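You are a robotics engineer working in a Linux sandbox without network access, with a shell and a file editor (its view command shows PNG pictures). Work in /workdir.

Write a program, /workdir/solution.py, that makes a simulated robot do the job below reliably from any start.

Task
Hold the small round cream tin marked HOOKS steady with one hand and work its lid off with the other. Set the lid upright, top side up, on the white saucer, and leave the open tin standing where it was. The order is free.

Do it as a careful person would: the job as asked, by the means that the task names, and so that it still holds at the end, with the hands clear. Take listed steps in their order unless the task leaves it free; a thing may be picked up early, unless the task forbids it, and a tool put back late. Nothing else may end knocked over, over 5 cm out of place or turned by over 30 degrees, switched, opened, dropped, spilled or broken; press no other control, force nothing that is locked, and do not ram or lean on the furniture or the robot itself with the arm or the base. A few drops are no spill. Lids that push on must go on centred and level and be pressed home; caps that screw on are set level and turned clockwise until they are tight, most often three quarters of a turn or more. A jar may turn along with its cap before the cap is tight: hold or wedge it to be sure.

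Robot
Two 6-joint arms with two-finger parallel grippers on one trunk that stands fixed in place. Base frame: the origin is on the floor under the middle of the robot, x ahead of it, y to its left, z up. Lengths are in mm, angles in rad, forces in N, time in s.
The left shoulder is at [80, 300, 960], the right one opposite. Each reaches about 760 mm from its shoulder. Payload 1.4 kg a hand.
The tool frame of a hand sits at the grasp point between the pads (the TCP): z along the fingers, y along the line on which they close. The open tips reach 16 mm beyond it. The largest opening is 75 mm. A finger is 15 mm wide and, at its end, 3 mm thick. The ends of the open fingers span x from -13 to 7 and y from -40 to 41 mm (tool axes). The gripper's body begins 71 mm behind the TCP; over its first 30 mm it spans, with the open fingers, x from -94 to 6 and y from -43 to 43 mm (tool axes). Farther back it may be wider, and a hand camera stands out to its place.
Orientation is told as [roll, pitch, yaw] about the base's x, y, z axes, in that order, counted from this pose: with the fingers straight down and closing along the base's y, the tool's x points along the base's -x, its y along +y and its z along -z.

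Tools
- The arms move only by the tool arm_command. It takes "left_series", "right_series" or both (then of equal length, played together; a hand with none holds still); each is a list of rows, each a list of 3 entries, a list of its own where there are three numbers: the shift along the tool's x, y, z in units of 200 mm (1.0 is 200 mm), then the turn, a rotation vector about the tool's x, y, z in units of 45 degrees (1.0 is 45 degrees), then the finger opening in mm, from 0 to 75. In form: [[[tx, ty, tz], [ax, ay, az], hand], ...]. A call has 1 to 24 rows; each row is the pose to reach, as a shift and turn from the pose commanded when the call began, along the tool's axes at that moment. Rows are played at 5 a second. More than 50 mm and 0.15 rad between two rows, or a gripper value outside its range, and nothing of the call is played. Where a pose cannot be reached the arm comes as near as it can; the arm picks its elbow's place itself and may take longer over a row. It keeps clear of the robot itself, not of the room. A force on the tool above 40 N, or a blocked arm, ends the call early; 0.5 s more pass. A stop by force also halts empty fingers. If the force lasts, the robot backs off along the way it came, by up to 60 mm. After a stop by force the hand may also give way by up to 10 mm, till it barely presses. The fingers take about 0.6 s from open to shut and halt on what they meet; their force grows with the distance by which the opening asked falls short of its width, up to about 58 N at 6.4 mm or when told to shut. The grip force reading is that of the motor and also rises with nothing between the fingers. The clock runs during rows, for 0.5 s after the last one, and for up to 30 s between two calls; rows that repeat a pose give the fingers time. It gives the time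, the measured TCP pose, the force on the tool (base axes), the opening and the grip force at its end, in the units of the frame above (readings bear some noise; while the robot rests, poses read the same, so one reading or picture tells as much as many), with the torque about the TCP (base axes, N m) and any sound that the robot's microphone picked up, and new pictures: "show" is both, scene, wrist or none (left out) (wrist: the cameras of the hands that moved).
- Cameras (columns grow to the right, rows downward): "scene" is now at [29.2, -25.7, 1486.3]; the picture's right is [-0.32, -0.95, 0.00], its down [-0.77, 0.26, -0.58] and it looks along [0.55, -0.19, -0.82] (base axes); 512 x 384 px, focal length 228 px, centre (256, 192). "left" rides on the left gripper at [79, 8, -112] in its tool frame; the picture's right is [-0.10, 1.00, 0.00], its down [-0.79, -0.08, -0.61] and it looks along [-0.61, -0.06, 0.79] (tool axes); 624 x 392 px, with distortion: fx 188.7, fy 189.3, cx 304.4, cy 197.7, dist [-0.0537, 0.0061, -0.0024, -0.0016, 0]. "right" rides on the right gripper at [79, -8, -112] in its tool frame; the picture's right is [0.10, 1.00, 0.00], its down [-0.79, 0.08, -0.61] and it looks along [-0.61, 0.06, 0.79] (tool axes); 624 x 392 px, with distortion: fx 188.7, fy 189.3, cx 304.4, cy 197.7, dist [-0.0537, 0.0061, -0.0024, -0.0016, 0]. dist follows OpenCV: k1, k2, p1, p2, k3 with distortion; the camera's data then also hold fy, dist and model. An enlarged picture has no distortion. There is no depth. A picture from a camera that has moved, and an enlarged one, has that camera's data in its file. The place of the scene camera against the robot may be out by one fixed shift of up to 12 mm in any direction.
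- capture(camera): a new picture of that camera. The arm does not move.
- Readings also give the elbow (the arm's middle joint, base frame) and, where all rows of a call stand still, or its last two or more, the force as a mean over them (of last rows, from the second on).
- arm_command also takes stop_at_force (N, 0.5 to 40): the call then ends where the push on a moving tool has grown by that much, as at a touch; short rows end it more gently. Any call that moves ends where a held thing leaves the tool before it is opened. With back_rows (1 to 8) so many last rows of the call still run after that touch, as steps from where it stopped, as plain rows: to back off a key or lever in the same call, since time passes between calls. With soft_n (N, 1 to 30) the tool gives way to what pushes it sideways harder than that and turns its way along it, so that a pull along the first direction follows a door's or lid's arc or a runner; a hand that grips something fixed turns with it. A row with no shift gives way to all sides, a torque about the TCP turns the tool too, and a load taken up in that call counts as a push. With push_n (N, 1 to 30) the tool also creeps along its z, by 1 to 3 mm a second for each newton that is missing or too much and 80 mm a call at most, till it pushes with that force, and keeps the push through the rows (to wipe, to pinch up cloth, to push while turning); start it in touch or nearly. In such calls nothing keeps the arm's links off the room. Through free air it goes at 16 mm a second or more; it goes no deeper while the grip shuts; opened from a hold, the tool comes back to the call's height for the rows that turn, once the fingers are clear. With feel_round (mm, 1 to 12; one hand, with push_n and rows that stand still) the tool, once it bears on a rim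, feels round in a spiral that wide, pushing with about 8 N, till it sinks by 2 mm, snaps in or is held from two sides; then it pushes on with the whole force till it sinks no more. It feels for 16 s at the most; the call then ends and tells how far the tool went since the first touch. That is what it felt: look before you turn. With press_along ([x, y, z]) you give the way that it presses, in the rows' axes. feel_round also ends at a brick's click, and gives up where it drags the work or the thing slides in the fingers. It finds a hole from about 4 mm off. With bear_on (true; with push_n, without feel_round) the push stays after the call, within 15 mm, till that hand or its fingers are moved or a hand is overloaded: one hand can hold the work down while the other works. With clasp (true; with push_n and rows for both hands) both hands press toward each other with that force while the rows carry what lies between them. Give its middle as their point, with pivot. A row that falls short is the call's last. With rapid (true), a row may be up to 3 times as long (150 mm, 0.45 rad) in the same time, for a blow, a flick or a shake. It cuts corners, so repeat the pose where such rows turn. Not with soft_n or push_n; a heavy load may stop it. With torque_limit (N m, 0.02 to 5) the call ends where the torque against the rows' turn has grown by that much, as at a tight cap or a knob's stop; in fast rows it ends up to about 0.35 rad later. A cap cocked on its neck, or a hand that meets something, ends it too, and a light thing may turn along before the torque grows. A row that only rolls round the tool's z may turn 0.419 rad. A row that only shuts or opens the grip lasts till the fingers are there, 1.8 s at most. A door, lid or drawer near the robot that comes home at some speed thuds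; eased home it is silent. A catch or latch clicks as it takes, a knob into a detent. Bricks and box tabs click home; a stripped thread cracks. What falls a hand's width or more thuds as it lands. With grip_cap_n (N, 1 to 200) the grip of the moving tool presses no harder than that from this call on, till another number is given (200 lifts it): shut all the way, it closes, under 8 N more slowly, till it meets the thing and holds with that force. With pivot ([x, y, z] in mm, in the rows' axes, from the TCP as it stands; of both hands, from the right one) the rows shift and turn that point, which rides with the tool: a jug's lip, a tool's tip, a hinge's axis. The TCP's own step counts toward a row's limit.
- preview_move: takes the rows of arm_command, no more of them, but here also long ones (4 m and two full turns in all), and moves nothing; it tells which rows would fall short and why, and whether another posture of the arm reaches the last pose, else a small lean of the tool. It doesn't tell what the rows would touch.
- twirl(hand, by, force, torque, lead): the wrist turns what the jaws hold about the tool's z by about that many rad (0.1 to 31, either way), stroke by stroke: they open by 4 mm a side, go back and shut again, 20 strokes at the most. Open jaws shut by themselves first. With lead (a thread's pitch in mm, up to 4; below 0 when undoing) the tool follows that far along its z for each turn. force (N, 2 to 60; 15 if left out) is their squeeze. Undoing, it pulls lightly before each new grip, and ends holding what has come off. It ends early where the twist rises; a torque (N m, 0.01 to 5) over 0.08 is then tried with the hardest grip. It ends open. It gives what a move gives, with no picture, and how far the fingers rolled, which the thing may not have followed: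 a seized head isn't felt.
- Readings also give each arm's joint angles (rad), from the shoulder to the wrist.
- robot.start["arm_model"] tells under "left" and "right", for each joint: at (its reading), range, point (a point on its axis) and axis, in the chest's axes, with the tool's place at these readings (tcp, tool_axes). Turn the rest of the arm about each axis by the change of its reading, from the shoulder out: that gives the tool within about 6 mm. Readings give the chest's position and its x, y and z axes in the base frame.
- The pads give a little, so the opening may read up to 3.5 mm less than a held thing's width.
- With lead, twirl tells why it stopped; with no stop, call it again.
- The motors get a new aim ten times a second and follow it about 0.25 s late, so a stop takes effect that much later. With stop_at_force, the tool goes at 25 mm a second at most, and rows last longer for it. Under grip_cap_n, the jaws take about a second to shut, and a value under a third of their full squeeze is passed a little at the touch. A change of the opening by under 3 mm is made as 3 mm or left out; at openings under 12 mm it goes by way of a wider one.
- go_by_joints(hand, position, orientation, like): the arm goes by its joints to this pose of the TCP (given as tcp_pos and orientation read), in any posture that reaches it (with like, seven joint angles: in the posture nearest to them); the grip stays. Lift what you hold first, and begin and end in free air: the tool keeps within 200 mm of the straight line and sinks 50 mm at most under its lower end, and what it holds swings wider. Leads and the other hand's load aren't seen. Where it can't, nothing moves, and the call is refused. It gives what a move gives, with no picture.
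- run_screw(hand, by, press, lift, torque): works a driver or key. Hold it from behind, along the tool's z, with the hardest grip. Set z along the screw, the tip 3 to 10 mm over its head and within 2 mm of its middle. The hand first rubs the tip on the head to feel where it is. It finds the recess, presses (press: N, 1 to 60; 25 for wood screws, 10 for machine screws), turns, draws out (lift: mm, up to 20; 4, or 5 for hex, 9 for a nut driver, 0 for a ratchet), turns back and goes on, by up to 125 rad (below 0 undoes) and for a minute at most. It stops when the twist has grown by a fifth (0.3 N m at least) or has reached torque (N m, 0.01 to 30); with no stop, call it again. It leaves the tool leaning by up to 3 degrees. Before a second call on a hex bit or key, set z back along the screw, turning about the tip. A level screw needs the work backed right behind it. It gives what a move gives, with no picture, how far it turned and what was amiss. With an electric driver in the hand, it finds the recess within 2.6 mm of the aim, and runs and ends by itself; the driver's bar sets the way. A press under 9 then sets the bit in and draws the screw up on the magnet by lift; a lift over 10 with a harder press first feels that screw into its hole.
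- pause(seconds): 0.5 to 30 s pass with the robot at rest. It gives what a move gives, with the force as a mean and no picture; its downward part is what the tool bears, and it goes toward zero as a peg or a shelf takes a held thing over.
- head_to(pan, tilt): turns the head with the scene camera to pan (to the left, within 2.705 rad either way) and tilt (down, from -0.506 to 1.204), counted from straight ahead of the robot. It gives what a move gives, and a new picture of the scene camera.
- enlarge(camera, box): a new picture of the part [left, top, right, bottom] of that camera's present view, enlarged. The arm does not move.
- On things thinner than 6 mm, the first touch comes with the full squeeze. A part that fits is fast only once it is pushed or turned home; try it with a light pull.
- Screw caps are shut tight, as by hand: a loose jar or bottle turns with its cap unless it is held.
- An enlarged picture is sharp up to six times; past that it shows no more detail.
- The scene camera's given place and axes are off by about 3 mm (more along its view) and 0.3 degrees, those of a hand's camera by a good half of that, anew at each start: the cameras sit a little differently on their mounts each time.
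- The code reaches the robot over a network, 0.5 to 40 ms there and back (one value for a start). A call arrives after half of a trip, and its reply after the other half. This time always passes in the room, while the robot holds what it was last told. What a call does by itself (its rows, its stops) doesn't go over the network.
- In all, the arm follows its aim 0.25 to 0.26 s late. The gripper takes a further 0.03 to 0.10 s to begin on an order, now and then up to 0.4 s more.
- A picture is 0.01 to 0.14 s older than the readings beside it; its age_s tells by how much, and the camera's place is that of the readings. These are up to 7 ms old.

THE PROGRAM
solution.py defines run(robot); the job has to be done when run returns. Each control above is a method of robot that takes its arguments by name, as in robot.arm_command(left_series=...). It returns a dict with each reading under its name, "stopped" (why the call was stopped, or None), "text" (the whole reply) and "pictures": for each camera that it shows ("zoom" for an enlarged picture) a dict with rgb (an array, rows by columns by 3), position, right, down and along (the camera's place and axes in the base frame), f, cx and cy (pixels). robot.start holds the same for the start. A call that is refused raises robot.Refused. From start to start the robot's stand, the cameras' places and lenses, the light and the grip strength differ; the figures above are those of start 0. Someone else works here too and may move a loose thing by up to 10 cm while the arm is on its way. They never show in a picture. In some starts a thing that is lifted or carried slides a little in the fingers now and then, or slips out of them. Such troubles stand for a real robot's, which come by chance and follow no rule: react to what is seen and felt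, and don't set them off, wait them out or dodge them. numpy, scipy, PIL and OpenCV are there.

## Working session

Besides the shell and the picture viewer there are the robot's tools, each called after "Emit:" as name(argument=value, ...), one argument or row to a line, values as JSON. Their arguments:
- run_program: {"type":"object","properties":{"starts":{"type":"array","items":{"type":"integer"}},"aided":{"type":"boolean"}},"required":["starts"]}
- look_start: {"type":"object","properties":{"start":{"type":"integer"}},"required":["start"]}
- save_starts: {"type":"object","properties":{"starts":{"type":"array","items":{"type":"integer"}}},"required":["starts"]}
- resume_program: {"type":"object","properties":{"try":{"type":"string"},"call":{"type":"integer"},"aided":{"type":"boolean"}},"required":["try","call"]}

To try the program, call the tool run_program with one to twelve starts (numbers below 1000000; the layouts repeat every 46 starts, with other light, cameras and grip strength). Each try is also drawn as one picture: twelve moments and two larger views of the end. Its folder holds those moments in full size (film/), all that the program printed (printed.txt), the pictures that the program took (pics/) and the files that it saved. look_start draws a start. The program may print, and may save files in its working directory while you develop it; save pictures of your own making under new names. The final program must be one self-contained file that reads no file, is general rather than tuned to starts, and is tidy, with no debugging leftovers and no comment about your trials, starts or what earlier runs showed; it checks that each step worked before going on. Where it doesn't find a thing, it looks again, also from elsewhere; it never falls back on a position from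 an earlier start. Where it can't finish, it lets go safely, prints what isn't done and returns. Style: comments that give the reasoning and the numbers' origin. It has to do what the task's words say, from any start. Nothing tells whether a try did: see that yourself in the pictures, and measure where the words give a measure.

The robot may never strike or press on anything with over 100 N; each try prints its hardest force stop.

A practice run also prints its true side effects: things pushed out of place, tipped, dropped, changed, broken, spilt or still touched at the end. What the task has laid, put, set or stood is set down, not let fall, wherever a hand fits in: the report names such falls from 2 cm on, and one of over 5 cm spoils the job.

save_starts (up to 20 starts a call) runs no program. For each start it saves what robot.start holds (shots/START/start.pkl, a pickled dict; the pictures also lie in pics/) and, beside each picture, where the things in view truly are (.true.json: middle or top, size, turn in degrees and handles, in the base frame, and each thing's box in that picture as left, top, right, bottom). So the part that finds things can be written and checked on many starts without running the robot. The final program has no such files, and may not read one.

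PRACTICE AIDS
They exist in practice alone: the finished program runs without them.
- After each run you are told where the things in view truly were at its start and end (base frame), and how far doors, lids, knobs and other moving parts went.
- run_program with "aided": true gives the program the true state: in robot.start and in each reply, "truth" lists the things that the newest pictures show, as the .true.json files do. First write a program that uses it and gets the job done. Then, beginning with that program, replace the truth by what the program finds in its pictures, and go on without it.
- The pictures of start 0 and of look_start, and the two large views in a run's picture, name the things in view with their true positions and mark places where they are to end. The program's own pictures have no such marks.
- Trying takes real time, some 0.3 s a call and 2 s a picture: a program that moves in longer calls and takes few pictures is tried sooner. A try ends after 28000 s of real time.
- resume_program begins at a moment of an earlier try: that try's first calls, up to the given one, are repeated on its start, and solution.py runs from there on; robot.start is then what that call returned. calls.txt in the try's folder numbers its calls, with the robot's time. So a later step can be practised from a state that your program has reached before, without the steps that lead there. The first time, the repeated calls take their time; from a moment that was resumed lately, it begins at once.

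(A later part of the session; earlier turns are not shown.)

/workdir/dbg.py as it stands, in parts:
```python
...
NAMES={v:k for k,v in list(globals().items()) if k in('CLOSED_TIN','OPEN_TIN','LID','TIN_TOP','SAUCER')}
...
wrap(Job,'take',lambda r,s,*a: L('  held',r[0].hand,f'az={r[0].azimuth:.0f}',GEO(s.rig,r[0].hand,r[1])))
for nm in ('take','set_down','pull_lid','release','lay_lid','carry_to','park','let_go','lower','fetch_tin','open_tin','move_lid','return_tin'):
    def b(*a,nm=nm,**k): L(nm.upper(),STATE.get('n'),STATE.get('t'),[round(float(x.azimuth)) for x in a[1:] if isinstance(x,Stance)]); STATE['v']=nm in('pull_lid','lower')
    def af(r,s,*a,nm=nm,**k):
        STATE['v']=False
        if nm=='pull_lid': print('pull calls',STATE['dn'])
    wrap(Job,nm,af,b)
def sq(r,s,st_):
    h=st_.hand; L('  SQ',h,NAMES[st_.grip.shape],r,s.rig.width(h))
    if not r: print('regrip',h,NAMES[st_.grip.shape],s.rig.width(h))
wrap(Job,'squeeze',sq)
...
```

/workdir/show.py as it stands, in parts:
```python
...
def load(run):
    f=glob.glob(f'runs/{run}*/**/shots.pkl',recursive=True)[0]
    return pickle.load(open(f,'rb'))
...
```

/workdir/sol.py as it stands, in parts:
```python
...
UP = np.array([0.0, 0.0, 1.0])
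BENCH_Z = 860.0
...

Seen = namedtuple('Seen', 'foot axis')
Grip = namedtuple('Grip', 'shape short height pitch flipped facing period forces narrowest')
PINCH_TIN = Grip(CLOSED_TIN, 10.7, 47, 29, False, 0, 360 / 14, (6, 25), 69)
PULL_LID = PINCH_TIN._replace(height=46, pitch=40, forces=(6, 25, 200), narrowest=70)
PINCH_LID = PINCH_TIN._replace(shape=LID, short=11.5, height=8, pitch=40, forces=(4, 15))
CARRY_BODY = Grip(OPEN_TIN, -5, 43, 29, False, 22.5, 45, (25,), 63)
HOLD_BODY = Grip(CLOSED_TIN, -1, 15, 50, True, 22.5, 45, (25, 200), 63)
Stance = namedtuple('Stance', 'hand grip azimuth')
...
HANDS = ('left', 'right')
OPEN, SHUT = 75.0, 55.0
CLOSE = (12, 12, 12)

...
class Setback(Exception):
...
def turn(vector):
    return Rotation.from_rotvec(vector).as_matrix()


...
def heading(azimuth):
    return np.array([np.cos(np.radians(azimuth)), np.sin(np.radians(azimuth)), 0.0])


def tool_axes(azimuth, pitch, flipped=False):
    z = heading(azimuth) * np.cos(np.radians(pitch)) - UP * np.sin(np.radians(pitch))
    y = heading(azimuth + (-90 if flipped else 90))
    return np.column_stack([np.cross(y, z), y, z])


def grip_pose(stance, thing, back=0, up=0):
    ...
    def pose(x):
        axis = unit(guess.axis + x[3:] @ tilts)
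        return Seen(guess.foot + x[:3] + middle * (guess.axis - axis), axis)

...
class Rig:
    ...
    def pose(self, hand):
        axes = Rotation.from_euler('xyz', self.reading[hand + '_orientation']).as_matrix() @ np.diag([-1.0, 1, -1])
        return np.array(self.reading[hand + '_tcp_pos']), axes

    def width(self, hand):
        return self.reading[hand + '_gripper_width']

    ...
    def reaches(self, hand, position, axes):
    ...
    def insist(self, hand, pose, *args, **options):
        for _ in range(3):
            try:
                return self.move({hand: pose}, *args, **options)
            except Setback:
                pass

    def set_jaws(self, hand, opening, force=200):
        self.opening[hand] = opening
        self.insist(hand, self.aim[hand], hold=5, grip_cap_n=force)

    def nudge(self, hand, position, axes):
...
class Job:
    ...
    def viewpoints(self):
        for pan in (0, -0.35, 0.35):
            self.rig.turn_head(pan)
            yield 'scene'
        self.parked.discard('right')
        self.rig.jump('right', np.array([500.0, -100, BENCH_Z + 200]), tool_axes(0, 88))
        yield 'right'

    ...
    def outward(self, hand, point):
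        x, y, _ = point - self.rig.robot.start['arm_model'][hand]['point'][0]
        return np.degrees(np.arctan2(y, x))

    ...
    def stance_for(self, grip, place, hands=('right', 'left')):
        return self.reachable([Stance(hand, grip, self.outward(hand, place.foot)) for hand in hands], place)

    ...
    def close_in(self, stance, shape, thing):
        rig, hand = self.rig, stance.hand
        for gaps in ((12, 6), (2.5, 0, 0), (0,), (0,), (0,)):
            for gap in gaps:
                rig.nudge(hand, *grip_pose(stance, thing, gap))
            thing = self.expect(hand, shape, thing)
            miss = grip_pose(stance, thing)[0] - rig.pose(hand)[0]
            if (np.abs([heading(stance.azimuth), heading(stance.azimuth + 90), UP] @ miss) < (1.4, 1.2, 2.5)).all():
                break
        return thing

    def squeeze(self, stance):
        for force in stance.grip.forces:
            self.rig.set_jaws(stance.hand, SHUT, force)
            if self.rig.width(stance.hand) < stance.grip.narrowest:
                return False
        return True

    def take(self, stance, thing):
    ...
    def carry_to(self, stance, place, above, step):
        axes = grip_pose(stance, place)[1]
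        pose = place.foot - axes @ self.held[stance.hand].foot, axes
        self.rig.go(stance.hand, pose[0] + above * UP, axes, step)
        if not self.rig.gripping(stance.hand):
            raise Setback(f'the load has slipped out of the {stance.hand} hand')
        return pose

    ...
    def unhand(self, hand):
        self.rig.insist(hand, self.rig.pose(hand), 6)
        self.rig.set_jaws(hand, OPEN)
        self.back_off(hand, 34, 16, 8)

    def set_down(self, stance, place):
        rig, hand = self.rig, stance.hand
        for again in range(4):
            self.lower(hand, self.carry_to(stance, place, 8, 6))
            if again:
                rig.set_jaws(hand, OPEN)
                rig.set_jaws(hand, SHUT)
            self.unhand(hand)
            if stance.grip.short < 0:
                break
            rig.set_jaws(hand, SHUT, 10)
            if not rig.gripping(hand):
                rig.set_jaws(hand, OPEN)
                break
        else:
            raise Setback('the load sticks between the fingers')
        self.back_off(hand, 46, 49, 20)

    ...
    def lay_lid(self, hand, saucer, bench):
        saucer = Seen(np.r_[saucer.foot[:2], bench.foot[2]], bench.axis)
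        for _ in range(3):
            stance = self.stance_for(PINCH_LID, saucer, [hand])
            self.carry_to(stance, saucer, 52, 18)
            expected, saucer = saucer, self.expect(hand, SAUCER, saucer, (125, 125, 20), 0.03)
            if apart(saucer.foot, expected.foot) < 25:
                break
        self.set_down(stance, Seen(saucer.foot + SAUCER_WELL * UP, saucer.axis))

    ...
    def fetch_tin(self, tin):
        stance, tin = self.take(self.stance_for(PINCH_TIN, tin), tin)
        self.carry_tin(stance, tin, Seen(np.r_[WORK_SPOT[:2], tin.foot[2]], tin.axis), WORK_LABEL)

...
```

```bash
cd /workdir && sed -n 168,220p runs/028_start18/log.txt | cut -c1-170 | head -36; cat runs/028_start18/printed.txt; sed -n 200,212p runs/028_start18/calls.txt
```

```text
  jaws 179 (75.0,) l p=[530.   18.5 887.2] p-aim=[0.2 0.5 1.6] rot=[-0.2  0.   0.1] F=[ 3.6 -1.   1.3] w=74.7 g=0.0
PARK 181 191.1 []
  jump 183 r p=[ 478.6 -471.5 1002.1] p-aim=[-1.4 -1.5  2.1] rot=[-0.4 -0.   0.1] F=[-5.6  1.8 -2.6] w=74.4 g=11.7
  jump 185 l p=[481.4 470.3 992. ] p-aim=[ 1.4  0.3 -8. ] rot=[-0.4  0.7  0.2] F=[ 1.7  0.3 -1.8] w=74.7 g=0.0
  look 188 scene #24 SAUCER [ 635.3 -201.7  869. ] ax[-0.1 -0.1] q=0.90 sc=0.89  | tin[532.   9. 886.]y-70t0 in lid[ 494. -473.  978.]y-156t37 saucer[ 629. -202.  868.]y-
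  look 190 scene #25 OPEN_TIN [541.8   9.1 864. ] ax[0.2 0. ] q=1.00 sc=0.82  | tin[532.   9. 886.]y-70t0 in lid[ 494. -473.  978.]y-156t37 saucer[ 629. -202.  868.]y-93t
  look 191 scene #26 LID [ 620.6 -226.4  855. ] ax[0. 0.] q=0.00 sc=0.28 NONE | tin[532.   9. 886.]y-70t0 in lid[ 494. -473.  978.]y-156t37 saucer[ 629. -202.  868.]y-93t
  look 192 scene #27 LID [ 790.2 -140.8  879.4] ax[0. 0.] q=0.00 sc=0.36 NONE | tin[532.   9. 886.]y-70t0 in lid[ 494. -473.  978.]y-156t37 saucer[ 629. -202.  868.]y-93t
  look 195 scene #28 SAUCER [ 635.1 -202.6  868.8] ax[-0.1 -0. ] q=0.85 sc=0.90  | tin[532.   9. 886.]y-70t0 in lid[ 494. -473.  978.]y-156t37 saucer[ 629. -202.  868.]y-
  look 197 scene #29 OPEN_TIN [541.3   8.5 864.1] ax[0.2 0. ] q=1.00 sc=0.82  | tin[532.   9. 886.]y-70t0 in lid[ 494. -473.  978.]y-156t37 saucer[ 629. -202.  868.]y-93t
  look 198 scene #30 LID [ 624.8 -231.7  859.3] ax[0. 0.] q=0.00 sc=0.28 NONE | tin[532.   9. 886.]y-70t0 in lid[ 494. -473.  978.]y-156t37 saucer[ 629. -202.  868.]y-93t
  look 199 scene #31 LID [ 789.9 -140.9  878.2] ax[0. 0.] q=0.00 sc=0.37 NONE | tin[532.   9. 886.]y-70t0 in lid[ 494. -473.  978.]y-156t37 saucer[ 629. -202.  868.]y-93t
  look 202 scene #32 SAUCER [ 635.4 -200.8  868.7] ax[-0.1 -0.1] q=0.88 sc=0.88  | tin[532.   9. 886.]y-70t0 in lid[ 494. -473.  978.]y-156t37 saucer[ 629. -202.  868.]y-
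  look 204 scene #33 OPEN_TIN [541.9   9.7 864. ] ax[ 0.2 -0. ] q=1.00 sc=0.82  | tin[532.   9. 886.]y-70t0 in lid[ 494. -473.  978.]y-156t37 saucer[ 629. -202.  868.]y-9
  look 205 scene #34 LID [ 620.1 -225.1  855.2] ax[0. 0.] q=0.00 sc=0.29 NONE | tin[532.   9. 886.]y-70t0 in lid[ 494. -473.  978.]y-156t37 saucer[ 629. -202.  868.]y-93t
  look 206 scene #35 LID [ 789.6 -137.6  879.2] ax[0. 0.] q=0.00 sc=0.34 NONE | tin[532.   9. 886.]y-70t0 in lid[ 494. -473.  978.]y-156t37 saucer[ 629. -202.  868.]y-93t
LET_GO 206 204.1 []
RELEASE 206 204.1 []
  jaws 208 (75.0,) r p=[ 479.1 -472.  1002.4] p-aim=[ 0.3 -0.4  0.3] rot=[-0.1 -0.2 -0. ] F=[-0.1  0.1 -0.1] w=74.4 g=11.9
PARK 210 211.0 []
  jump 212 r p=[ 479.  -470.5 1003.2] p-aim=[-1.  -0.5  3.2] rot=[-0.4 -0.6  0.2] F=[-5.6  3.  -2.3] w=74.4 g=11.5
  look 215 scene #36 SAUCER [ 634.9 -201.6  869.4] ax[-0.1 -0.1] q=0.86 sc=0.89  | tin[532.   9. 886.]y-70t0 in lid[ 495. -471.  979.]y-156t37 saucer[ 629. -202.  868.]y-
  look 217 scene #37 OPEN_TIN [541.8   9.1 864.1] ax[ 0.2 -0. ] q=0.98 sc=0.81  | tin[532.   9. 886.]y-70t0 in lid[ 495. -471.  979.]y-156t37 saucer[ 629. -202.  868.]y-9
  look 218 scene #38 LID [ 622.4 -229.4  857.6] ax[0. 0.] q=0.00 sc=0.28 NONE | tin[532.   9. 886.]y-70t0 in lid[ 495. -471.  979.]y-156t37 saucer[ 629. -202.  868.]y-93t
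  look 219 scene #39 LID [ 788.5 -140.9  877.8] ax[0. 0.] q=0.00 sc=0.35 NONE | tin[532.   9. 886.]y-70t0 in lid[ 495. -471.  979.]y-156t37 saucer[ 629. -202.  868.]y-93t
  look 222 scene #40 SAUCER [ 635.  -202.5  869. ] ax[-0.1 -0. ] q=0.82 sc=0.90  | tin[532.   9. 886.]y-70t0 in lid[ 495. -471.  979.]y-156t37 saucer[ 629. -202.  868.]y-
  look 224 scene #41 OPEN_TIN [541.4   8.4 864. ] ax[0.2 0.1] q=1.00 sc=0.81  | tin[532.   9. 886.]y-70t0 in lid[ 495. -472.  979.]y-156t37 saucer[ 629. -202.  868.]y-93t
  look 225 scene #42 LID [ 621.6 -227.3  855.2] ax[0. 0.] q=0.00 sc=0.28 NONE | tin[532.   9. 886.]y-70t0 in lid[ 495. -472.  979.]y-156t37 saucer[ 629. -202.  868.]y-93t
  look 226 scene #43 LID [ 789.9 -141.1  878.2] ax[0. 0.] q=0.00 sc=0.36 NONE | tin[532.   9. 886.]y-70t0 in lid[ 495. -472.  979.]y-156t37 saucer[ 629. -202.  868.]y-93t
  look 229 scene #44 SAUCER [ 635.3 -200.9  868.7] ax[ 0.  -0.1] q=0.92 sc=0.88  | tin[532.   9. 886.]y-70t0 in lid[ 495. -472.  979.]y-156t37 saucer[ 629. -202.  868.]y-
  look 231 scene #45 OPEN_TIN [541.7   9.6 864.1] ax[ 0.2 -0. ] q=1.00 sc=0.83  | tin[532.   9. 886.]y-70t0 in lid[ 495. -472.  979.]y-156t37 saucer[ 629. -202.  868.]y-9
  look 232 scene #46 LID [ 621.2 -226.3  856.7] ax[0. 0.] q=0.00 sc=0.29 NONE | tin[532.   9. 886.]y-70t0 in lid[ 495. -472.  979.]y-156t37 saucer[ 629. -202.  868.]y-93t
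  look 233 scene #47 LID [ 789.9 -137.5  879.4] ax[0. 0.] q=0.00 sc=0.35 NONE | tin[532.   9. 886.]y-70t0 in lid[ 495. -472.  979.]y-156t37 saucer[ 629. -202.  868.]y-93t
LET_GO 233 221.2 []
RELEASE 233 221.2 []
  jaws 235 (75.0,) r p=[ 479.1 -470.8 1003.8] p-aim=[-0.1 -0.2  0.7] rot=[-0.   0.   0.1] F=[1.4 0.4 0.9] w=74.4 g=11.6
pull calls 8
setback: the load sticks between the fingers
setback: it found no way there; nothing moved
setback: it found no way there; nothing moved
setback: it found no way there; nothing moved
not done: open the tin, set the lid on the saucer, put the tin back
200 204.1 s head_to
201 204.1 s enlarge
202 204.4 s enlarge
203 204.5 s enlarge
204 205.0 s enlarge
205 205.1 s enlarge
206 205.2 s enlarge
207 206.4 s arm_command
208 208.1 s arm_command
209 209.7 s arm_command
210 211.0 s arm_command
211 212.2 s go_by_joints
212 213.8 s pause
```

```bash
cd /workdir && cp sol.py sol_v5.py && python3 - <<'EOF'
s=open('sol.py').read()
def rep(a,b):
    global s
    assert s.count(a)==1,(a,s.count(a))
    s=s.replace(a,b)
rep("facing period forces narrowest')","facing period forces widths')")
rep("(6, 25), 69)","(6, 25), (69, 73.3))")
rep("_replace(height=46, pitch=40, forces=(6, 25, 200), narrowest=70)","_replace(short=11.3, height=46, pitch=40, forces=(6, 25, 200), widths=(70.3, 72.5))")
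rep("forces=(4, 15))","forces=(4, 12, 25))")
rep("(25,), 63)","(25,), (63, OPEN))")
rep("(25, 200), 63)","(25, 200), (63, OPEN))")
rep("OPEN, SHUT = 75.0, 55.0\n","")
rep("Seen = namedtuple(","OPEN, SHUT = 75.0, 55.0\nSeen = namedtuple(")
rep("""        for force in stance.grip.forces:
            self.rig.set_jaws(stance.hand, SHUT, force)
            if self.rig.width(stance.hand) < stance.grip.narrowest:
                return False
        return True
""","""        rig, hand = self.rig, stance.hand
        narrowest, widest = stance.grip.widths
        for again in range(4):
            if again:
                rig.set_jaws(hand, OPEN)
                position, axes = rig.pose(hand)
                rig.nudge(hand, position - 2 * heading(stance.azimuth), axes)
            for force in stance.grip.forces:
                rig.set_jaws(hand, SHUT, force)
                if rig.width(hand) < narrowest:
                    return False
            if rig.width(hand) <= widest:
                break
        return True
""")
rep("""            if again:
                rig.set_jaws(hand, OPEN)
                rig.set_jaws(hand, SHUT)
            self.unhand(hand)
""","""            if again:
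                self.rock(hand)
            self.unhand(hand)
""")
rep("rig.set_jaws(hand, SHUT, 10)","rig.set_jaws(hand, SHUT, 30)")
rep("""    def set_down(""","""    def rock(self, hand):
        rig = self.rig
        position, axes = rig.pose(hand)
        corner = position + axes @ [-5, 0, 16]
        tilt = turn(0.24 * axes[:, 1])
        rig.set_jaws(hand, SHUT)
        rig.insist(hand, (corner + tilt @ (position - corner) - 3 * UP, tilt @ axes), 12)
        rig.insist(hand, (position - 3 * UP, axes), 12)

    def set_down(""")
rep("np.array([500.0, -100, BENCH_Z + 200]), tool_axes(0, 88)","np.array([420.0, -130, BENCH_Z + 170]), tool_axes(10, 70)")
rep("self.carry_to(stance, saucer, 52, 18)","self.carry_to(stance, saucer, 48, 18)")
open('sol.py','w').write(s)
EOF
cat > t1.py <<'EOF'
import pickle
from sol import *
class R: start=pickle.load(open('shots/18/start.pkl','rb'))
j=Job(R); r=j.rig
print(r.reaches('right',np.array([420.0,-130,1030]),tool_axes(10,70)))
for grip,z in ((PINCH_LID,870),(PINCH_LID._replace(pitch=37),870),(PINCH_LID,860),(PINCH_TIN,860),(CARRY_BODY,860)):
  out=[]
  for y in (-400,-300,-200,-100,0,100):
    best=[]
    for h in HANDS[::-1]:
      xs=[x for x in range(480,800,5) if r.reaches(h,*grip_pose(Stance(h,grip,j.outward(h,np.array([x,y,z]))),Seen(np.array([x,y,z*1.]),UP),-3,20))]
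      best.append(xs[-1] if xs else 0)
    out.append((y,*best))
  print(grip.shape.name,grip.pitch,z,out)
EOF
python3 t1.py
```

```text
True
lid 40 870 [(-400, 750, 0), (-300, 760, 0), (-200, 750, 545), (-100, 730, 630), (0, 690, 690), (100, 630, 730)]
lid 37 870 [(-400, 765, 0), (-300, 770, 0), (-200, 765, 565), (-100, 740, 645), (0, 705, 705), (100, 645, 740)]
lid 40 860 [(-400, 755, 0), (-300, 760, 0), (-200, 755, 550), (-100, 730, 635), (0, 695, 695), (100, 635, 730)]
tin 29 860 [(-400, 785, 0), (-300, 795, 480), (-200, 785, 595), (-100, 765, 675), (0, 730, 730), (100, 675, 765)]
open tin 29 860 [(-400, 770, 0), (-300, 780, 0), (-200, 770, 575), (-100, 750, 655), (0, 710, 710), (100, 655, 750)]
```

```bash
cd /workdir && python3 - <<'EOF'
s=open('sol.py').read()
def rep(a,b):
    global s
    assert s.count(a)==1,(a,s.count(a))
    s=s.replace(a,b)
rep("""        stance, tin = self.take(self.stance_for(PINCH_TIN, tin), tin)
""","""        hand = 'right' if self.rig.reaches('right', *grip_pose(Stance('right', CARRY_BODY, self.outward('right', tin.foot)), tin, -8, 20)) or tin.foot[1] < 0 else 'left'
        stance, tin = self.take(self.stance_for(PINCH_TIN, tin, [hand]), tin)
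""")
open('sol.py','w').write(s)
d=open('dbg.py').read()
d=d.replace("""    if not r: print('regrip',h,NAMES[st_.grip.shape],s.rig.width(h))""","""    if not r or STATE['dn']>3: print('regrip',h,NAMES[st_.grip.shape],s.rig.width(h),STATE['dn'])""")
d=d.replace("""        if nm=='pull_lid': print('pull calls',STATE['dn'])""","""        if nm=='pull_lid': print('pull',STATE['dn'],s.rig.width('right'))
        if nm=='rock': print('rock',s.rig.width(a[0]))""")
d=d.replace("'move_lid','return_tin'):","'move_lid','return_tin','rock'):")
open('dbg.py','w').write(d)
EOF
cat sol.py dbg.py > solution.py
```

```text
(no output)
```

Emit:
run_program(
  starts=[18,22,23,24,25,26,27,28,29,30,31,32],
  aided=true,
)

```text
start 18: the program ran to its end; ended at 175 s after 179 calls; force stops 0; side effects: none; picture: runs/032_start18/film.png
truly, at the start (base frame, mm): tin middle [670.0, 0.0, 886.0], turned -90.0 degrees; pink-rimmed saucer middle [630.0, -200.0, 868.0], turned -90.0 degrees; marker pen middle [780.0, -310.0, 869.0], turned -82.0 degrees; tin lid middle [670.0, 0.0, 908.0], turned -90.0 degrees; contents card middle [805.0, -170.0, 860.0], turned -90.0 degrees; wrapped bundle middle [830.0, 350.0, 888.0], turned -80.0 degrees; rabbit figurine middle [809.0, 471.0, 910.0], turned 160.0 degrees
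truly, at the end (base frame, mm): tin middle [673.0, 3.0, 886.0], turned -90.0 degrees; tin lid middle [636.0, -203.0, 875.0], turned -130.0 degrees; pink-rimmed saucer middle [630.0, -200.0, 868.0], turned -90.0 degrees; rabbit figurine middle [809.0, 471.0, 910.0], turned 160.0 degrees; marker pen middle [780.0, -310.0, 869.0], turned -82.0 degrees; teacup middle [811.0, 581.0, 891.0], turned 110.0 degrees; wrapped bundle middle [830.0, 350.0, 888.0], turned -80.0 degrees; hardware pouch middle [850.0, -468.0, 865.0]; teacup middle [819.0, 679.0, 891.0], turned -70.0 degrees
truly, parts that move: label dial turns from 0 (shut) to 180 (open) degrees: 0 at the start, 0 to 0 on the way, 0 at the end; label printer switch turns from 0 (shut) to 50 (open) degrees: -0 at the start, -0 to -0 on the way, -0 at the end; label printer print key slides from 0 (shut) to 3 (open) mm: -0 at the start, -0 to -0 on the way, -0 at the end; parcel scale tare key slides from 0 (shut) to 3 (open) mm: -0 at the start, -0 to -0 on the way, -0 at the end
pull 7 72.0
done

start 22: the program ran to its end; ended at 344 s after 356 calls; force stops 0; side effects: none; picture: runs/032_start22/film.png
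truly, at the start (base frame, mm): tin middle [670.0, -100.0, 886.0], turned -90.0 degrees; pink-rimmed saucer middle [630.0, -300.0, 868.0], turned -90.0 degrees; tin lid middle [670.0, -100.0, 908.0], turned -90.0 degrees; marker pen middle [780.0, -410.0, 869.0], turned -82.0 degrees; contents card middle [805.0, -270.0, 860.0], turned -90.0 degrees; rabbit figurine middle [809.0, 371.0, 910.0], turned 160.0 degrees; rubber stamp middle [790.0, -120.0, 898.0], turned -90.0 degrees; wrapped bundle middle [830.0, 250.0, 888.0], turned -80.0 degrees
truly, at the end (base frame, mm): tin middle [691.0, -90.0, 886.0], turned -92.0 degrees; pink-rimmed saucer middle [673.0, -291.0, 868.0], turned -88.0 degrees; tin lid middle [683.0, -291.0, 876.0], turned -140.0 degrees; marker pen middle [780.0, -410.0, 869.0], turned -82.0 degrees; teacup middle [811.0, 481.0, 891.0], turned 110.0 degrees; rabbit figurine middle [809.0, 371.0, 910.0], turned 160.0 degrees; teacup middle [819.0, 579.0, 891.0], turned -70.0 degrees; hardware pouch middle [850.0, -568.0, 865.0]; contents card middle [805.0, -270.0, 860.0], turned -90.0 degrees; packing tape roll middle [890.0, -420.0, 884.0], turned -90.0 degrees; wrapped bundle middle [830.0, 250.0, 888.0], turned -80.0 degrees
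truly, parts that move: parcel scale tare key slides from 0 (shut) to 3 (open) mm: -0 at the start, -0 to -0 on the way, -0 at the end; label dial turns from 0 (shut) to 180 (open) degrees: 0 at the start, 0 to 0 on the way, 0 at the end; label printer print key slides from 0 (shut) to 3 (open) mm: -0 at the start, -0 to -0 on the way, -0 at the end; label printer switch turns from 0 (shut) to 50 (open) degrees: -0 at the start, -0 to -0 on the way, -0 at the end
regrip right LID 74.0 18
regrip right LID 54.1 1
regrip right LID 54.2 1
regrip right LID 54.1 1
regrip right LID 54.1 1
setback: the right hand gets no firm grip on the lid
pull 8 71.2
done

start 23: the program ran to its end; ended at 258 s after 284 calls; force stops 0; side effects: none; picture: runs/032_start23/film.png
truly, at the start (base frame, mm): tin middle [670.0, -50.0, 886.0], turned -90.0 degrees; pink-rimmed saucer middle [630.0, -250.0, 868.0], turned -90.0 degrees; tin lid middle [670.0, -50.0, 908.0], turned -90.0 degrees; marker pen middle [780.0, -360.0, 869.0], turned -82.0 degrees; contents card middle [805.0, -220.0, 860.0], turned -90.0 degrees; rabbit figurine middle [809.0, 421.0, 910.0], turned 160.0 degrees; wrapped bundle middle [830.0, 300.0, 888.0], turned -80.0 degrees
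truly, at the end (base frame, mm): tin middle [533.0, 14.0, 886.0], turned -68.0 degrees; pink-rimmed saucer middle [631.0, -251.0, 868.0], turned -90.0 degrees; tin lid middle [708.0, -245.0, 877.0], turned -34.0 degrees; contents card middle [805.0, -220.0, 860.0], turned -90.0 degrees; marker pen middle [780.0, -360.0, 869.0], turned -82.0 degrees; rubber stamp middle [790.0, -70.0, 898.0], turned -90.0 degrees; ink pad middle [875.0, -80.0, 866.0], turned -90.0 degrees; packing tape roll middle [890.0, -370.0, 884.0], turned -90.0 degrees; rabbit figurine middle [809.0, 421.0, 910.0], turned 160.0 degrees; teacup middle [811.0, 531.0, 891.0], turned 110.0 degrees; hardware pouch middle [850.0, -518.0, 865.0]; teacup middle [819.0, 629.0, 891.0], turned -70.0 degrees; wrapped bundle middle [830.0, 300.0, 888.0], turned -80.0 degrees; small parcel middle [832.0, 110.0, 905.0], turned -90.0 degrees; label printer switch middle [1050.0, -270.0, 959.0], turned to -0.0 degrees (shut 0.0, open 50.0); label printer print key middle [1060.0, -225.0, 951.0], slid to -0.0 (shut 0.0, open 3.0)
truly, parts that move: parcel scale tare key slides from 0 (shut) to 3 (open) mm: -0 at the start, -0 to -0 on the way, -0 at the end; label dial turns from 0 (shut) to 180 (open) degrees: 0 at the start, 0 to 0 on the way, 0 at the end; label printer print key slides from 0 (shut) to 3 (open) mm: -0 at the start, -0 to -0 on the way, -0 at the end; label printer switch turns from 0 (shut) to 50 (open) degrees: -0 at the start, -0 to -0 on the way, -0 at the end
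regrip right CLOSED_TIN 72.4 13
pull 6 72.1
rock 55.4
setback: the right camera does not see the lid where it should be
setback: a move ended early (out of reach)
setback: a move ended early (out of reach)
regrip right LID 54.0 1
setback: a move ended early (out of reach)
not done: set the lid on the saucer, put the tin back

start 24: the program ran to its end; ended at 171 s after 180 calls; force stops 0; side effects: none; picture: runs/032_start24/film.png
truly, at the start (base frame, mm): tin middle [670.0, 0.0, 886.0], turned -90.0 degrees; pink-rimmed saucer middle [630.0, -200.0, 868.0], turned -90.0 degrees; marker pen middle [780.0, -310.0, 869.0], turned -82.0 degrees; tin lid middle [670.0, 0.0, 908.0], turned -90.0 degrees; contents card middle [805.0, -170.0, 860.0], turned -90.0 degrees; wrapped bundle middle [830.0, 350.0, 888.0], turned -80.0 degrees; rabbit figurine middle [809.0, 471.0, 910.0], turned 160.0 degrees
truly, at the end (base frame, mm): tin middle [673.0, 5.0, 886.0], turned -87.0 degrees; tin lid middle [634.0, -200.0, 875.0], turned -130.0 degrees; pink-rimmed saucer middle [630.0, -200.0, 868.0], turned -90.0 degrees; rabbit figurine middle [809.0, 471.0, 910.0], turned 160.0 degrees; teacup middle [811.0, 581.0, 891.0], turned 110.0 degrees; marker pen middle [780.0, -310.0, 869.0], turned -82.0 degrees; wrapped bundle middle [830.0, 350.0, 888.0], turned -80.0 degrees; hardware pouch middle [850.0, -468.0, 865.0]; teacup middle [819.0, 679.0, 891.0], turned -70.0 degrees
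truly, parts that move: parcel scale tare key slides from 0 (shut) to 3 (open) mm: -0 at the start, -0 to -0 on the way, -0 at the end; label dial turns from 0 (shut) to 180 (open) degrees: 0 at the start, 0 to 0 on the way, 0 at the end; label printer print key slides from 0 (shut) to 3 (open) mm: -0 at the start, -0 to -0 on the way, -0 at the end; label printer switch turns from 0 (shut) to 50 (open) degrees: -0 at the start, -0 to -0 on the way, -0 at the end
pull 6 71.2
done

start 25: the program ran to its end; ended at 180 s after 184 calls; force stops 0; side effects: none; picture: runs/032_start25/film.png
truly, at the start (base frame, mm): tin middle [670.0, -100.0, 886.0], turned -90.0 degrees; pink-rimmed saucer middle [630.0, -300.0, 868.0], turned -90.0 degrees; tin lid middle [670.0, -100.0, 908.0], turned -90.0 degrees; marker pen middle [780.0, -410.0, 869.0], turned -82.0 degrees; contents card middle [805.0, -270.0, 860.0], turned -90.0 degrees; rabbit figurine middle [809.0, 371.0, 910.0], turned 160.0 degrees; rubber stamp middle [790.0, -120.0, 898.0], turned -90.0 degrees; wrapped bundle middle [830.0, 250.0, 888.0], turned -80.0 degrees
truly, at the end (base frame, mm): tin middle [676.0, -97.0, 886.0], turned -91.0 degrees; tin lid middle [638.0, -302.0, 875.0], turned -144.0 degrees; pink-rimmed saucer middle [630.0, -300.0, 868.0], turned -90.0 degrees; marker pen middle [780.0, -410.0, 869.0], turned -82.0 degrees; teacup middle [811.0, 481.0, 891.0], turned 110.0 degrees; rabbit figurine middle [809.0, 371.0, 910.0], turned 160.0 degrees; teacup middle [819.0, 579.0, 891.0], turned -70.0 degrees; hardware pouch middle [850.0, -568.0, 865.0]; contents card middle [805.0, -270.0, 860.0], turned -90.0 degrees; packing tape roll middle [890.0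, -420.0, 884.0], turned -90.0 degrees; wrapped bundle middle [830.0, 250.0, 888.0], turned -80.0 degrees
truly, parts that move: parcel scale tare key slides from 0 (shut) to 3 (open) mm: -0 at the start, -0 to -0 on the way, -0 at the end; label dial turns from 0 (shut) to 180 (open) degrees: 0 at the start, 0 to 0 on the way, 0 at the end; label printer print key slides from 0 (shut) to 3 (open) mm: -0 at the start, -0 to -0 on the way, -0 at the end; label printer switch turns from 0 (shut) to 50 (open) degrees: -0 at the start, -0 to -0 on the way, -0 at the end
pull 7 69.9
done

start 26: the program ran to its end; ended at 170 s after 178 calls; force stops 0; side effects: none; picture: runs/032_start26/film.png
truly, at the start (base frame, mm): tin middle [670.0, -50.0, 886.0], turned -90.0 degrees; pink-rimmed saucer middle [630.0, -250.0, 868.0], turned -90.0 degrees; tin lid middle [670.0, -50.0, 908.0], turned -90.0 degrees; marker pen middle [780.0, -360.0, 869.0], turned -82.0 degrees; contents card middle [805.0, -220.0, 860.0], turned -90.0 degrees; rabbit figurine middle [809.0, 421.0, 910.0], turned 160.0 degrees; wrapped bundle middle [830.0, 300.0, 888.0], turned -80.0 degrees
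truly, at the end (base frame, mm): tin middle [674.0, -49.0, 886.0], turned -88.0 degrees; tin lid middle [634.0, -250.0, 875.0], turned -137.0 degrees; pink-rimmed saucer middle [630.0, -250.0, 868.0], turned -90.0 degrees; marker pen middle [780.0, -360.0, 869.0], turned -82.0 degrees; rabbit figurine middle [809.0, 421.0, 910.0], turned 160.0 degrees; teacup middle [811.0, 531.0, 891.0], turned 110.0 degrees; teacup middle [819.0, 629.0, 891.0], turned -70.0 degrees; hardware pouch middle [850.0, -518.0, 865.0]; wrapped bundle middle [830.0, 300.0, 888.0], turned -80.0 degrees; contents card middle [805.0, -220.0, 860.0], turned -90.0 degrees; packing tape roll middle [890.0, -370.0, 884.0], turned -90.0 degrees
truly, parts that move: parcel scale tare key slides from 0 (shut) to 3 (open) mm: -0 at the start, -0 to -0 on the way, -0 at the end; label dial turns from 0 (shut) to 180 (open) degrees: 0 at the start, 0 to 0 on the way, 0 at the end; label printer print key slides from 0 (shut) to 3 (open) mm: -0 at the start, -0 to -0 on the way, -0 at the end; label printer switch turns from 0 (shut) to 50 (open) degrees: -0 at the start, -0 to -0 on the way, -0 at the end
pull 8 71.8
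done

start 27: the program ran to its end; ended at 256 s after 282 calls; force stops 0; side effects: none; picture: runs/032_start27/film.png
truly, at the start (base frame, mm): tin middle [670.0, -100.0, 886.0], turned -90.0 degrees; pink-rimmed saucer middle [630.0, -300.0, 868.0], turned -90.0 degrees; tin lid middle [670.0, -100.0, 908.0], turned -90.0 degrees; marker pen middle [780.0, -410.0, 869.0], turned -82.0 degrees; contents card middle [805.0, -270.0, 860.0], turned -90.0 degrees; rabbit figurine middle [809.0, 371.0, 910.0], turned 160.0 degrees; rubber stamp middle [790.0, -120.0, 898.0], turned -90.0 degrees; wrapped bundle middle [830.0, 250.0, 888.0], turned -80.0 degrees
truly, at the end (base frame, mm): tin middle [674.0, -98.0, 886.0], turned -90.0 degrees; tin lid middle [638.0, -300.0, 875.0], turned -141.0 degrees; pink-rimmed saucer middle [630.0, -301.0, 868.0], turned -90.0 degrees; marker pen middle [780.0, -410.0, 869.0], turned -82.0 degrees; teacup middle [811.0, 481.0, 891.0], turned 110.0 degrees; rabbit figurine middle [809.0, 371.0, 910.0], turned 160.0 degrees; teacup middle [819.0, 579.0, 891.0], turned -70.0 degrees; hardware pouch middle [850.0, -568.0, 865.0]; contents card middle [805.0, -270.0, 860.0], turned -90.0 degrees; wrapped bundle middle [830.0, 250.0, 888.0], turned -80.0 degrees; packing tape roll middle [890.0, -420.0, 884.0], turned -90.0 degrees
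truly, parts that move: parcel scale tare key slides from 0 (shut) to 3 (open) mm: -0 at the start, -0 to -0 on the way, -0 at the end; label dial turns from 0 (shut) to 180 (open) degrees: 0 at the start, 0 to 0 on the way, 0 at the end; label printer print key slides from 0 (shut) to 3 (open) mm: -0 at the start, -0 to -0 on the way, -0 at the end; label printer switch turns from 0 (shut) to 50 (open) degrees: -0 at the start, -0 to -0 on the way, -0 at the end
pull 7 71.7
setback: a move ended early (stopped in row 5 (right hand): the held thing left the tool; the commanded pose is now the measured one)
setback: a move ended early (stopped in row 1 (right hand): the arm was blocked; the commanded pose is now the measured one)
done

start 28: the program ran to its end; ended at 187 s after 191 calls; force stops 0; side effects: none; picture: runs/032_start28/film.png
truly, at the start (base frame, mm): tin middle [670.0, -50.0, 886.0], turned -90.0 degrees; pink-rimmed saucer middle [630.0, -250.0, 868.0], turned -90.0 degrees; tin lid middle [670.0, -50.0, 908.0], turned -90.0 degrees; marker pen middle [780.0, -360.0, 869.0], turned -82.0 degrees; contents card middle [805.0, -220.0, 860.0], turned -90.0 degrees; rabbit figurine middle [809.0, 421.0, 910.0], turned 160.0 degrees; wrapped bundle middle [830.0, 300.0, 888.0], turned -80.0 degrees
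truly, at the end (base frame, mm): tin middle [674.0, -48.0, 886.0], turned -89.0 degrees; tin lid middle [635.0, -250.0, 875.0], turned -133.0 degrees; pink-rimmed saucer middle [630.0, -250.0, 868.0], turned -90.0 degrees; rabbit figurine middle [809.0, 421.0, 910.0], turned 160.0 degrees; marker pen middle [780.0, -360.0, 869.0], turned -82.0 degrees; teacup middle [811.0, 531.0, 891.0], turned 110.0 degrees; teacup middle [819.0, 629.0, 891.0], turned -70.0 degrees; hardware pouch middle [850.0, -518.0, 865.0]; wrapped bundle middle [830.0, 300.0, 888.0], turned -80.0 degrees; contents card middle [805.0, -220.0, 860.0], turned -90.0 degrees; packing tape roll middle [890.0, -370.0, 884.0], turned -90.0 degrees
truly, parts that move: parcel scale tare key slides from 0 (shut) to 3 (open) mm: -0 at the start, -0 to -0 on the way, -0 at the end; label dial turns from 0 (shut) to 180 (open) degrees: 0 at the start, 0 to 0 on the way, 0 at the end; label printer print key slides from 0 (shut) to 3 (open) mm: -0 at the start, -0 to -0 on the way, -0 at the end; label printer switch turns from 0 (shut) to 50 (open) degrees: -0 at the start, -0 to -0 on the way, -0 at the end
regrip right CLOSED_TIN 71.7 13
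pull 5 71.7
done

start 29: the program ran to its end; ended at 183 s after 192 calls; force stops 0; side effects: none; picture: runs/032_start29/film.png
truly, at the start (base frame, mm): tin middle [670.0, -100.0, 886.0], turned -90.0 degrees; pink-rimmed saucer middle [630.0, -300.0, 868.0], turned -90.0 degrees; tin lid middle [670.0, -100.0, 908.0], turned -90.0 degrees; marker pen middle [780.0, -410.0, 869.0], turned -82.0 degrees; contents card middle [805.0, -270.0, 860.0], turned -90.0 degrees; rabbit figurine middle [809.0, 371.0, 910.0], turned 160.0 degrees; rubber stamp middle [790.0, -120.0, 898.0], turned -90.0 degrees; wrapped bundle middle [830.0, 250.0, 888.0], turned -80.0 degrees; teacup middle [811.0, 481.0, 891.0], turned 110.0 degrees
truly, at the end (base frame, mm): tin middle [675.0, -98.0, 886.0], turned -91.0 degrees; tin lid middle [637.0, -302.0, 875.0], turned -142.0 degrees; pink-rimmed saucer middle [629.0, -301.0, 868.0], turned -89.0 degrees; marker pen middle [780.0, -410.0, 869.0], turned -82.0 degrees; teacup middle [811.0, 481.0, 891.0], turned 110.0 degrees; rabbit figurine middle [809.0, 371.0, 910.0], turned 160.0 degrees; teacup middle [819.0, 579.0, 891.0], turned -70.0 degrees; hardware pouch middle [850.0, -568.0, 865.0]; contents card middle [805.0, -270.0, 860.0], turned -90.0 degrees; wrapped bundle middle [830.0, 250.0, 888.0], turned -80.0 degrees; packing tape roll middle [890.0, -420.0, 884.0], turned -90.0 degrees
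truly, parts that move: parcel scale tare key slides from 0 (shut) to 3 (open) mm: -0 at the start, -0 to -0 on the way, -0 at the end; label dial turns from 0 (shut) to 180 (open) degrees: 0 at the start, 0 to 0 on the way, 0 at the end; label printer print key slides from 0 (shut) to 3 (open) mm: -0 at the start, -0 to -0 on the way, -0 at the end; label printer switch turns from 0 (shut) to 50 (open) degrees: -0 at the start, -0 to -0 on the way, -0 at the end
regrip right CLOSED_TIN 72.5 8
pull 7 72.2
done

start 30: the program ran to its end; ended at 171 s after 175 calls; force stops 0; side effects: none; picture: runs/032_start30/film.png
truly, at the start (base frame, mm): tin middle [670.0, -50.0, 886.0], turned -90.0 degrees; pink-rimmed saucer middle [630.0, -250.0, 868.0], turned -90.0 degrees; tin lid middle [670.0, -50.0, 908.0], turned -90.0 degrees; marker pen middle [780.0, -360.0, 869.0], turned -82.0 degrees; contents card middle [805.0, -220.0, 860.0], turned -90.0 degrees; rabbit figurine middle [809.0, 421.0, 910.0], turned 160.0 degrees; wrapped bundle middle [830.0, 300.0, 888.0], turned -80.0 degrees
truly, at the end (base frame, mm): tin middle [674.0, -48.0, 886.0], turned -89.0 degrees; tin lid middle [633.0, -249.0, 875.0], turned -135.0 degrees; pink-rimmed saucer middle [630.0, -250.0, 868.0], turned -90.0 degrees; rabbit figurine middle [809.0, 421.0, 910.0], turned 160.0 degrees; marker pen middle [780.0, -360.0, 869.0], turned -82.0 degrees; teacup middle [811.0, 531.0, 891.0], turned 110.0 degrees; teacup middle [819.0, 629.0, 891.0], turned -70.0 degrees; hardware pouch middle [850.0, -518.0, 865.0]; wrapped bundle middle [830.0, 300.0, 888.0], turned -80.0 degrees; contents card middle [805.0, -220.0, 860.0], turned -90.0 degrees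; packing tape roll middle [890.0, -370.0, 884.0], turned -90.0 degrees
truly, parts that move: parcel scale tare key slides from 0 (shut) to 3 (open) mm: -0 at the start, -0 to -0 on the way, -0 at the end; label dial turns from 0 (shut) to 180 (open) degrees: 0 at the start, 0 to 0 on the way, 0 at the end; label printer print key slides from 0 (shut) to 3 (open) mm: -0 at the start, -0 to -0 on the way, -0 at the end; label printer switch turns from 0 (shut) to 50 (open) degrees: -0 at the start, -0 to -0 on the way, -0 at the end
pull 6 71.4
done

start 31: the program ran to its end; ended at 181 s after 185 calls; force stops 0; side effects: none; picture: runs/032_start31/film.png
truly, at the start (base frame, mm): tin middle [670.0, -100.0, 886.0], turned -90.0 degrees; pink-rimmed saucer middle [630.0, -300.0, 868.0], turned -90.0 degrees; tin lid middle [670.0, -100.0, 908.0], turned -90.0 degrees; marker pen middle [780.0, -410.0, 869.0], turned -82.0 degrees; contents card middle [805.0, -270.0, 860.0], turned -90.0 degrees; rabbit figurine middle [809.0, 371.0, 910.0], turned 160.0 degrees; rubber stamp middle [790.0, -120.0, 898.0], turned -90.0 degrees; wrapped bundle middle [830.0, 250.0, 888.0], turned -80.0 degrees; teacup middle [811.0, 481.0, 891.0], turned 110.0 degrees
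truly, at the end (base frame, mm): tin middle [673.0, -99.0, 886.0], turned -90.0 degrees; tin lid middle [632.0, -303.0, 875.0], turned -141.0 degrees; pink-rimmed saucer middle [630.0, -300.0, 868.0], turned -90.0 degrees; marker pen middle [780.0, -410.0, 869.0], turned -82.0 degrees; teacup middle [811.0, 481.0, 891.0], turned 110.0 degrees; rabbit figurine middle [809.0, 371.0, 910.0], turned 160.0 degrees; teacup middle [819.0, 579.0, 891.0], turned -70.0 degrees; hardware pouch middle [850.0, -568.0, 865.0]; contents card middle [805.0, -270.0, 860.0], turned -90.0 degrees; wrapped bundle middle [830.0, 250.0, 888.0], turned -80.0 degrees; packing tape roll middle [890.0, -420.0, 884.0], turned -90.0 degrees
truly, parts that move: parcel scale tare key slides from 0 (shut) to 3 (open) mm: -0 at the start, -0 to -0 on the way, -0 at the end; label dial turns from 0 (shut) to 180 (open) degrees: 0 at the start, 0 to 0 on the way, 0 at the end; label printer switch turns from 0 (shut) to 50 (open) degrees: -0 at the start, -0 to -0 on the way, -0 at the end; label printer print key slides from 0 (shut) to 3 (open) mm: -0 at the start, -0 to -0 on the way, -0 at the end
regrip right CLOSED_TIN 72.2 8
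pull 7 72.0
done

start 32: the program ran to its end; ended at 306 s after 322 calls; force stops 0; side effects: none; picture: runs/032_start32/film.png
truly, at the start (base frame, mm): tin middle [670.0, -50.0, 886.0], turned -90.0 degrees; pink-rimmed saucer middle [630.0, -250.0, 868.0], turned -90.0 degrees; tin lid middle [670.0, -50.0, 908.0], turned -90.0 degrees; marker pen middle [780.0, -360.0, 869.0], turned -82.0 degrees; contents card middle [805.0, -220.0, 860.0], turned -90.0 degrees; rabbit figurine middle [809.0, 421.0, 910.0], turned 160.0 degrees; wrapped bundle middle [830.0, 300.0, 888.0], turned -80.0 degrees
truly, at the end (base frame, mm): tin middle [674.0, -48.0, 886.0], turned -90.0 degrees; tin lid middle [635.0, -250.0, 875.0], turned -136.0 degrees; pink-rimmed saucer middle [630.0, -250.0, 868.0], turned -90.0 degrees; rabbit figurine middle [809.0, 421.0, 910.0], turned 160.0 degrees; marker pen middle [780.0, -360.0, 869.0], turned -82.0 degrees; teacup middle [811.0, 531.0, 891.0], turned 110.0 degrees; teacup middle [819.0, 629.0, 891.0], turned -70.0 degrees; wrapped bundle middle [830.0, 300.0, 888.0], turned -80.0 degrees; hardware pouch middle [850.0, -518.0, 865.0]; contents card middle [805.0, -220.0, 860.0], turned -90.0 degrees; packing tape roll middle [890.0, -370.0, 884.0], turned -90.0 degrees
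truly, parts that move: parcel scale tare key slides from 0 (shut) to 3 (open) mm: -0 at the start, -0 to -0 on the way, -0 at the end; label dial turns from 0 (shut) to 180 (open) degrees: 0 at the start, 0 to 0 on the way, 0 at the end; label printer switch turns from 0 (shut) to 50 (open) degrees: -0 at the start, -0 to -0 on the way, -0 at the end
pull 14 69.7
setback: a move ended early (stopped in row 6 (left hand): the held thing left the tool; the commanded pose is now the measured one)
pull 9 71.0
done
```

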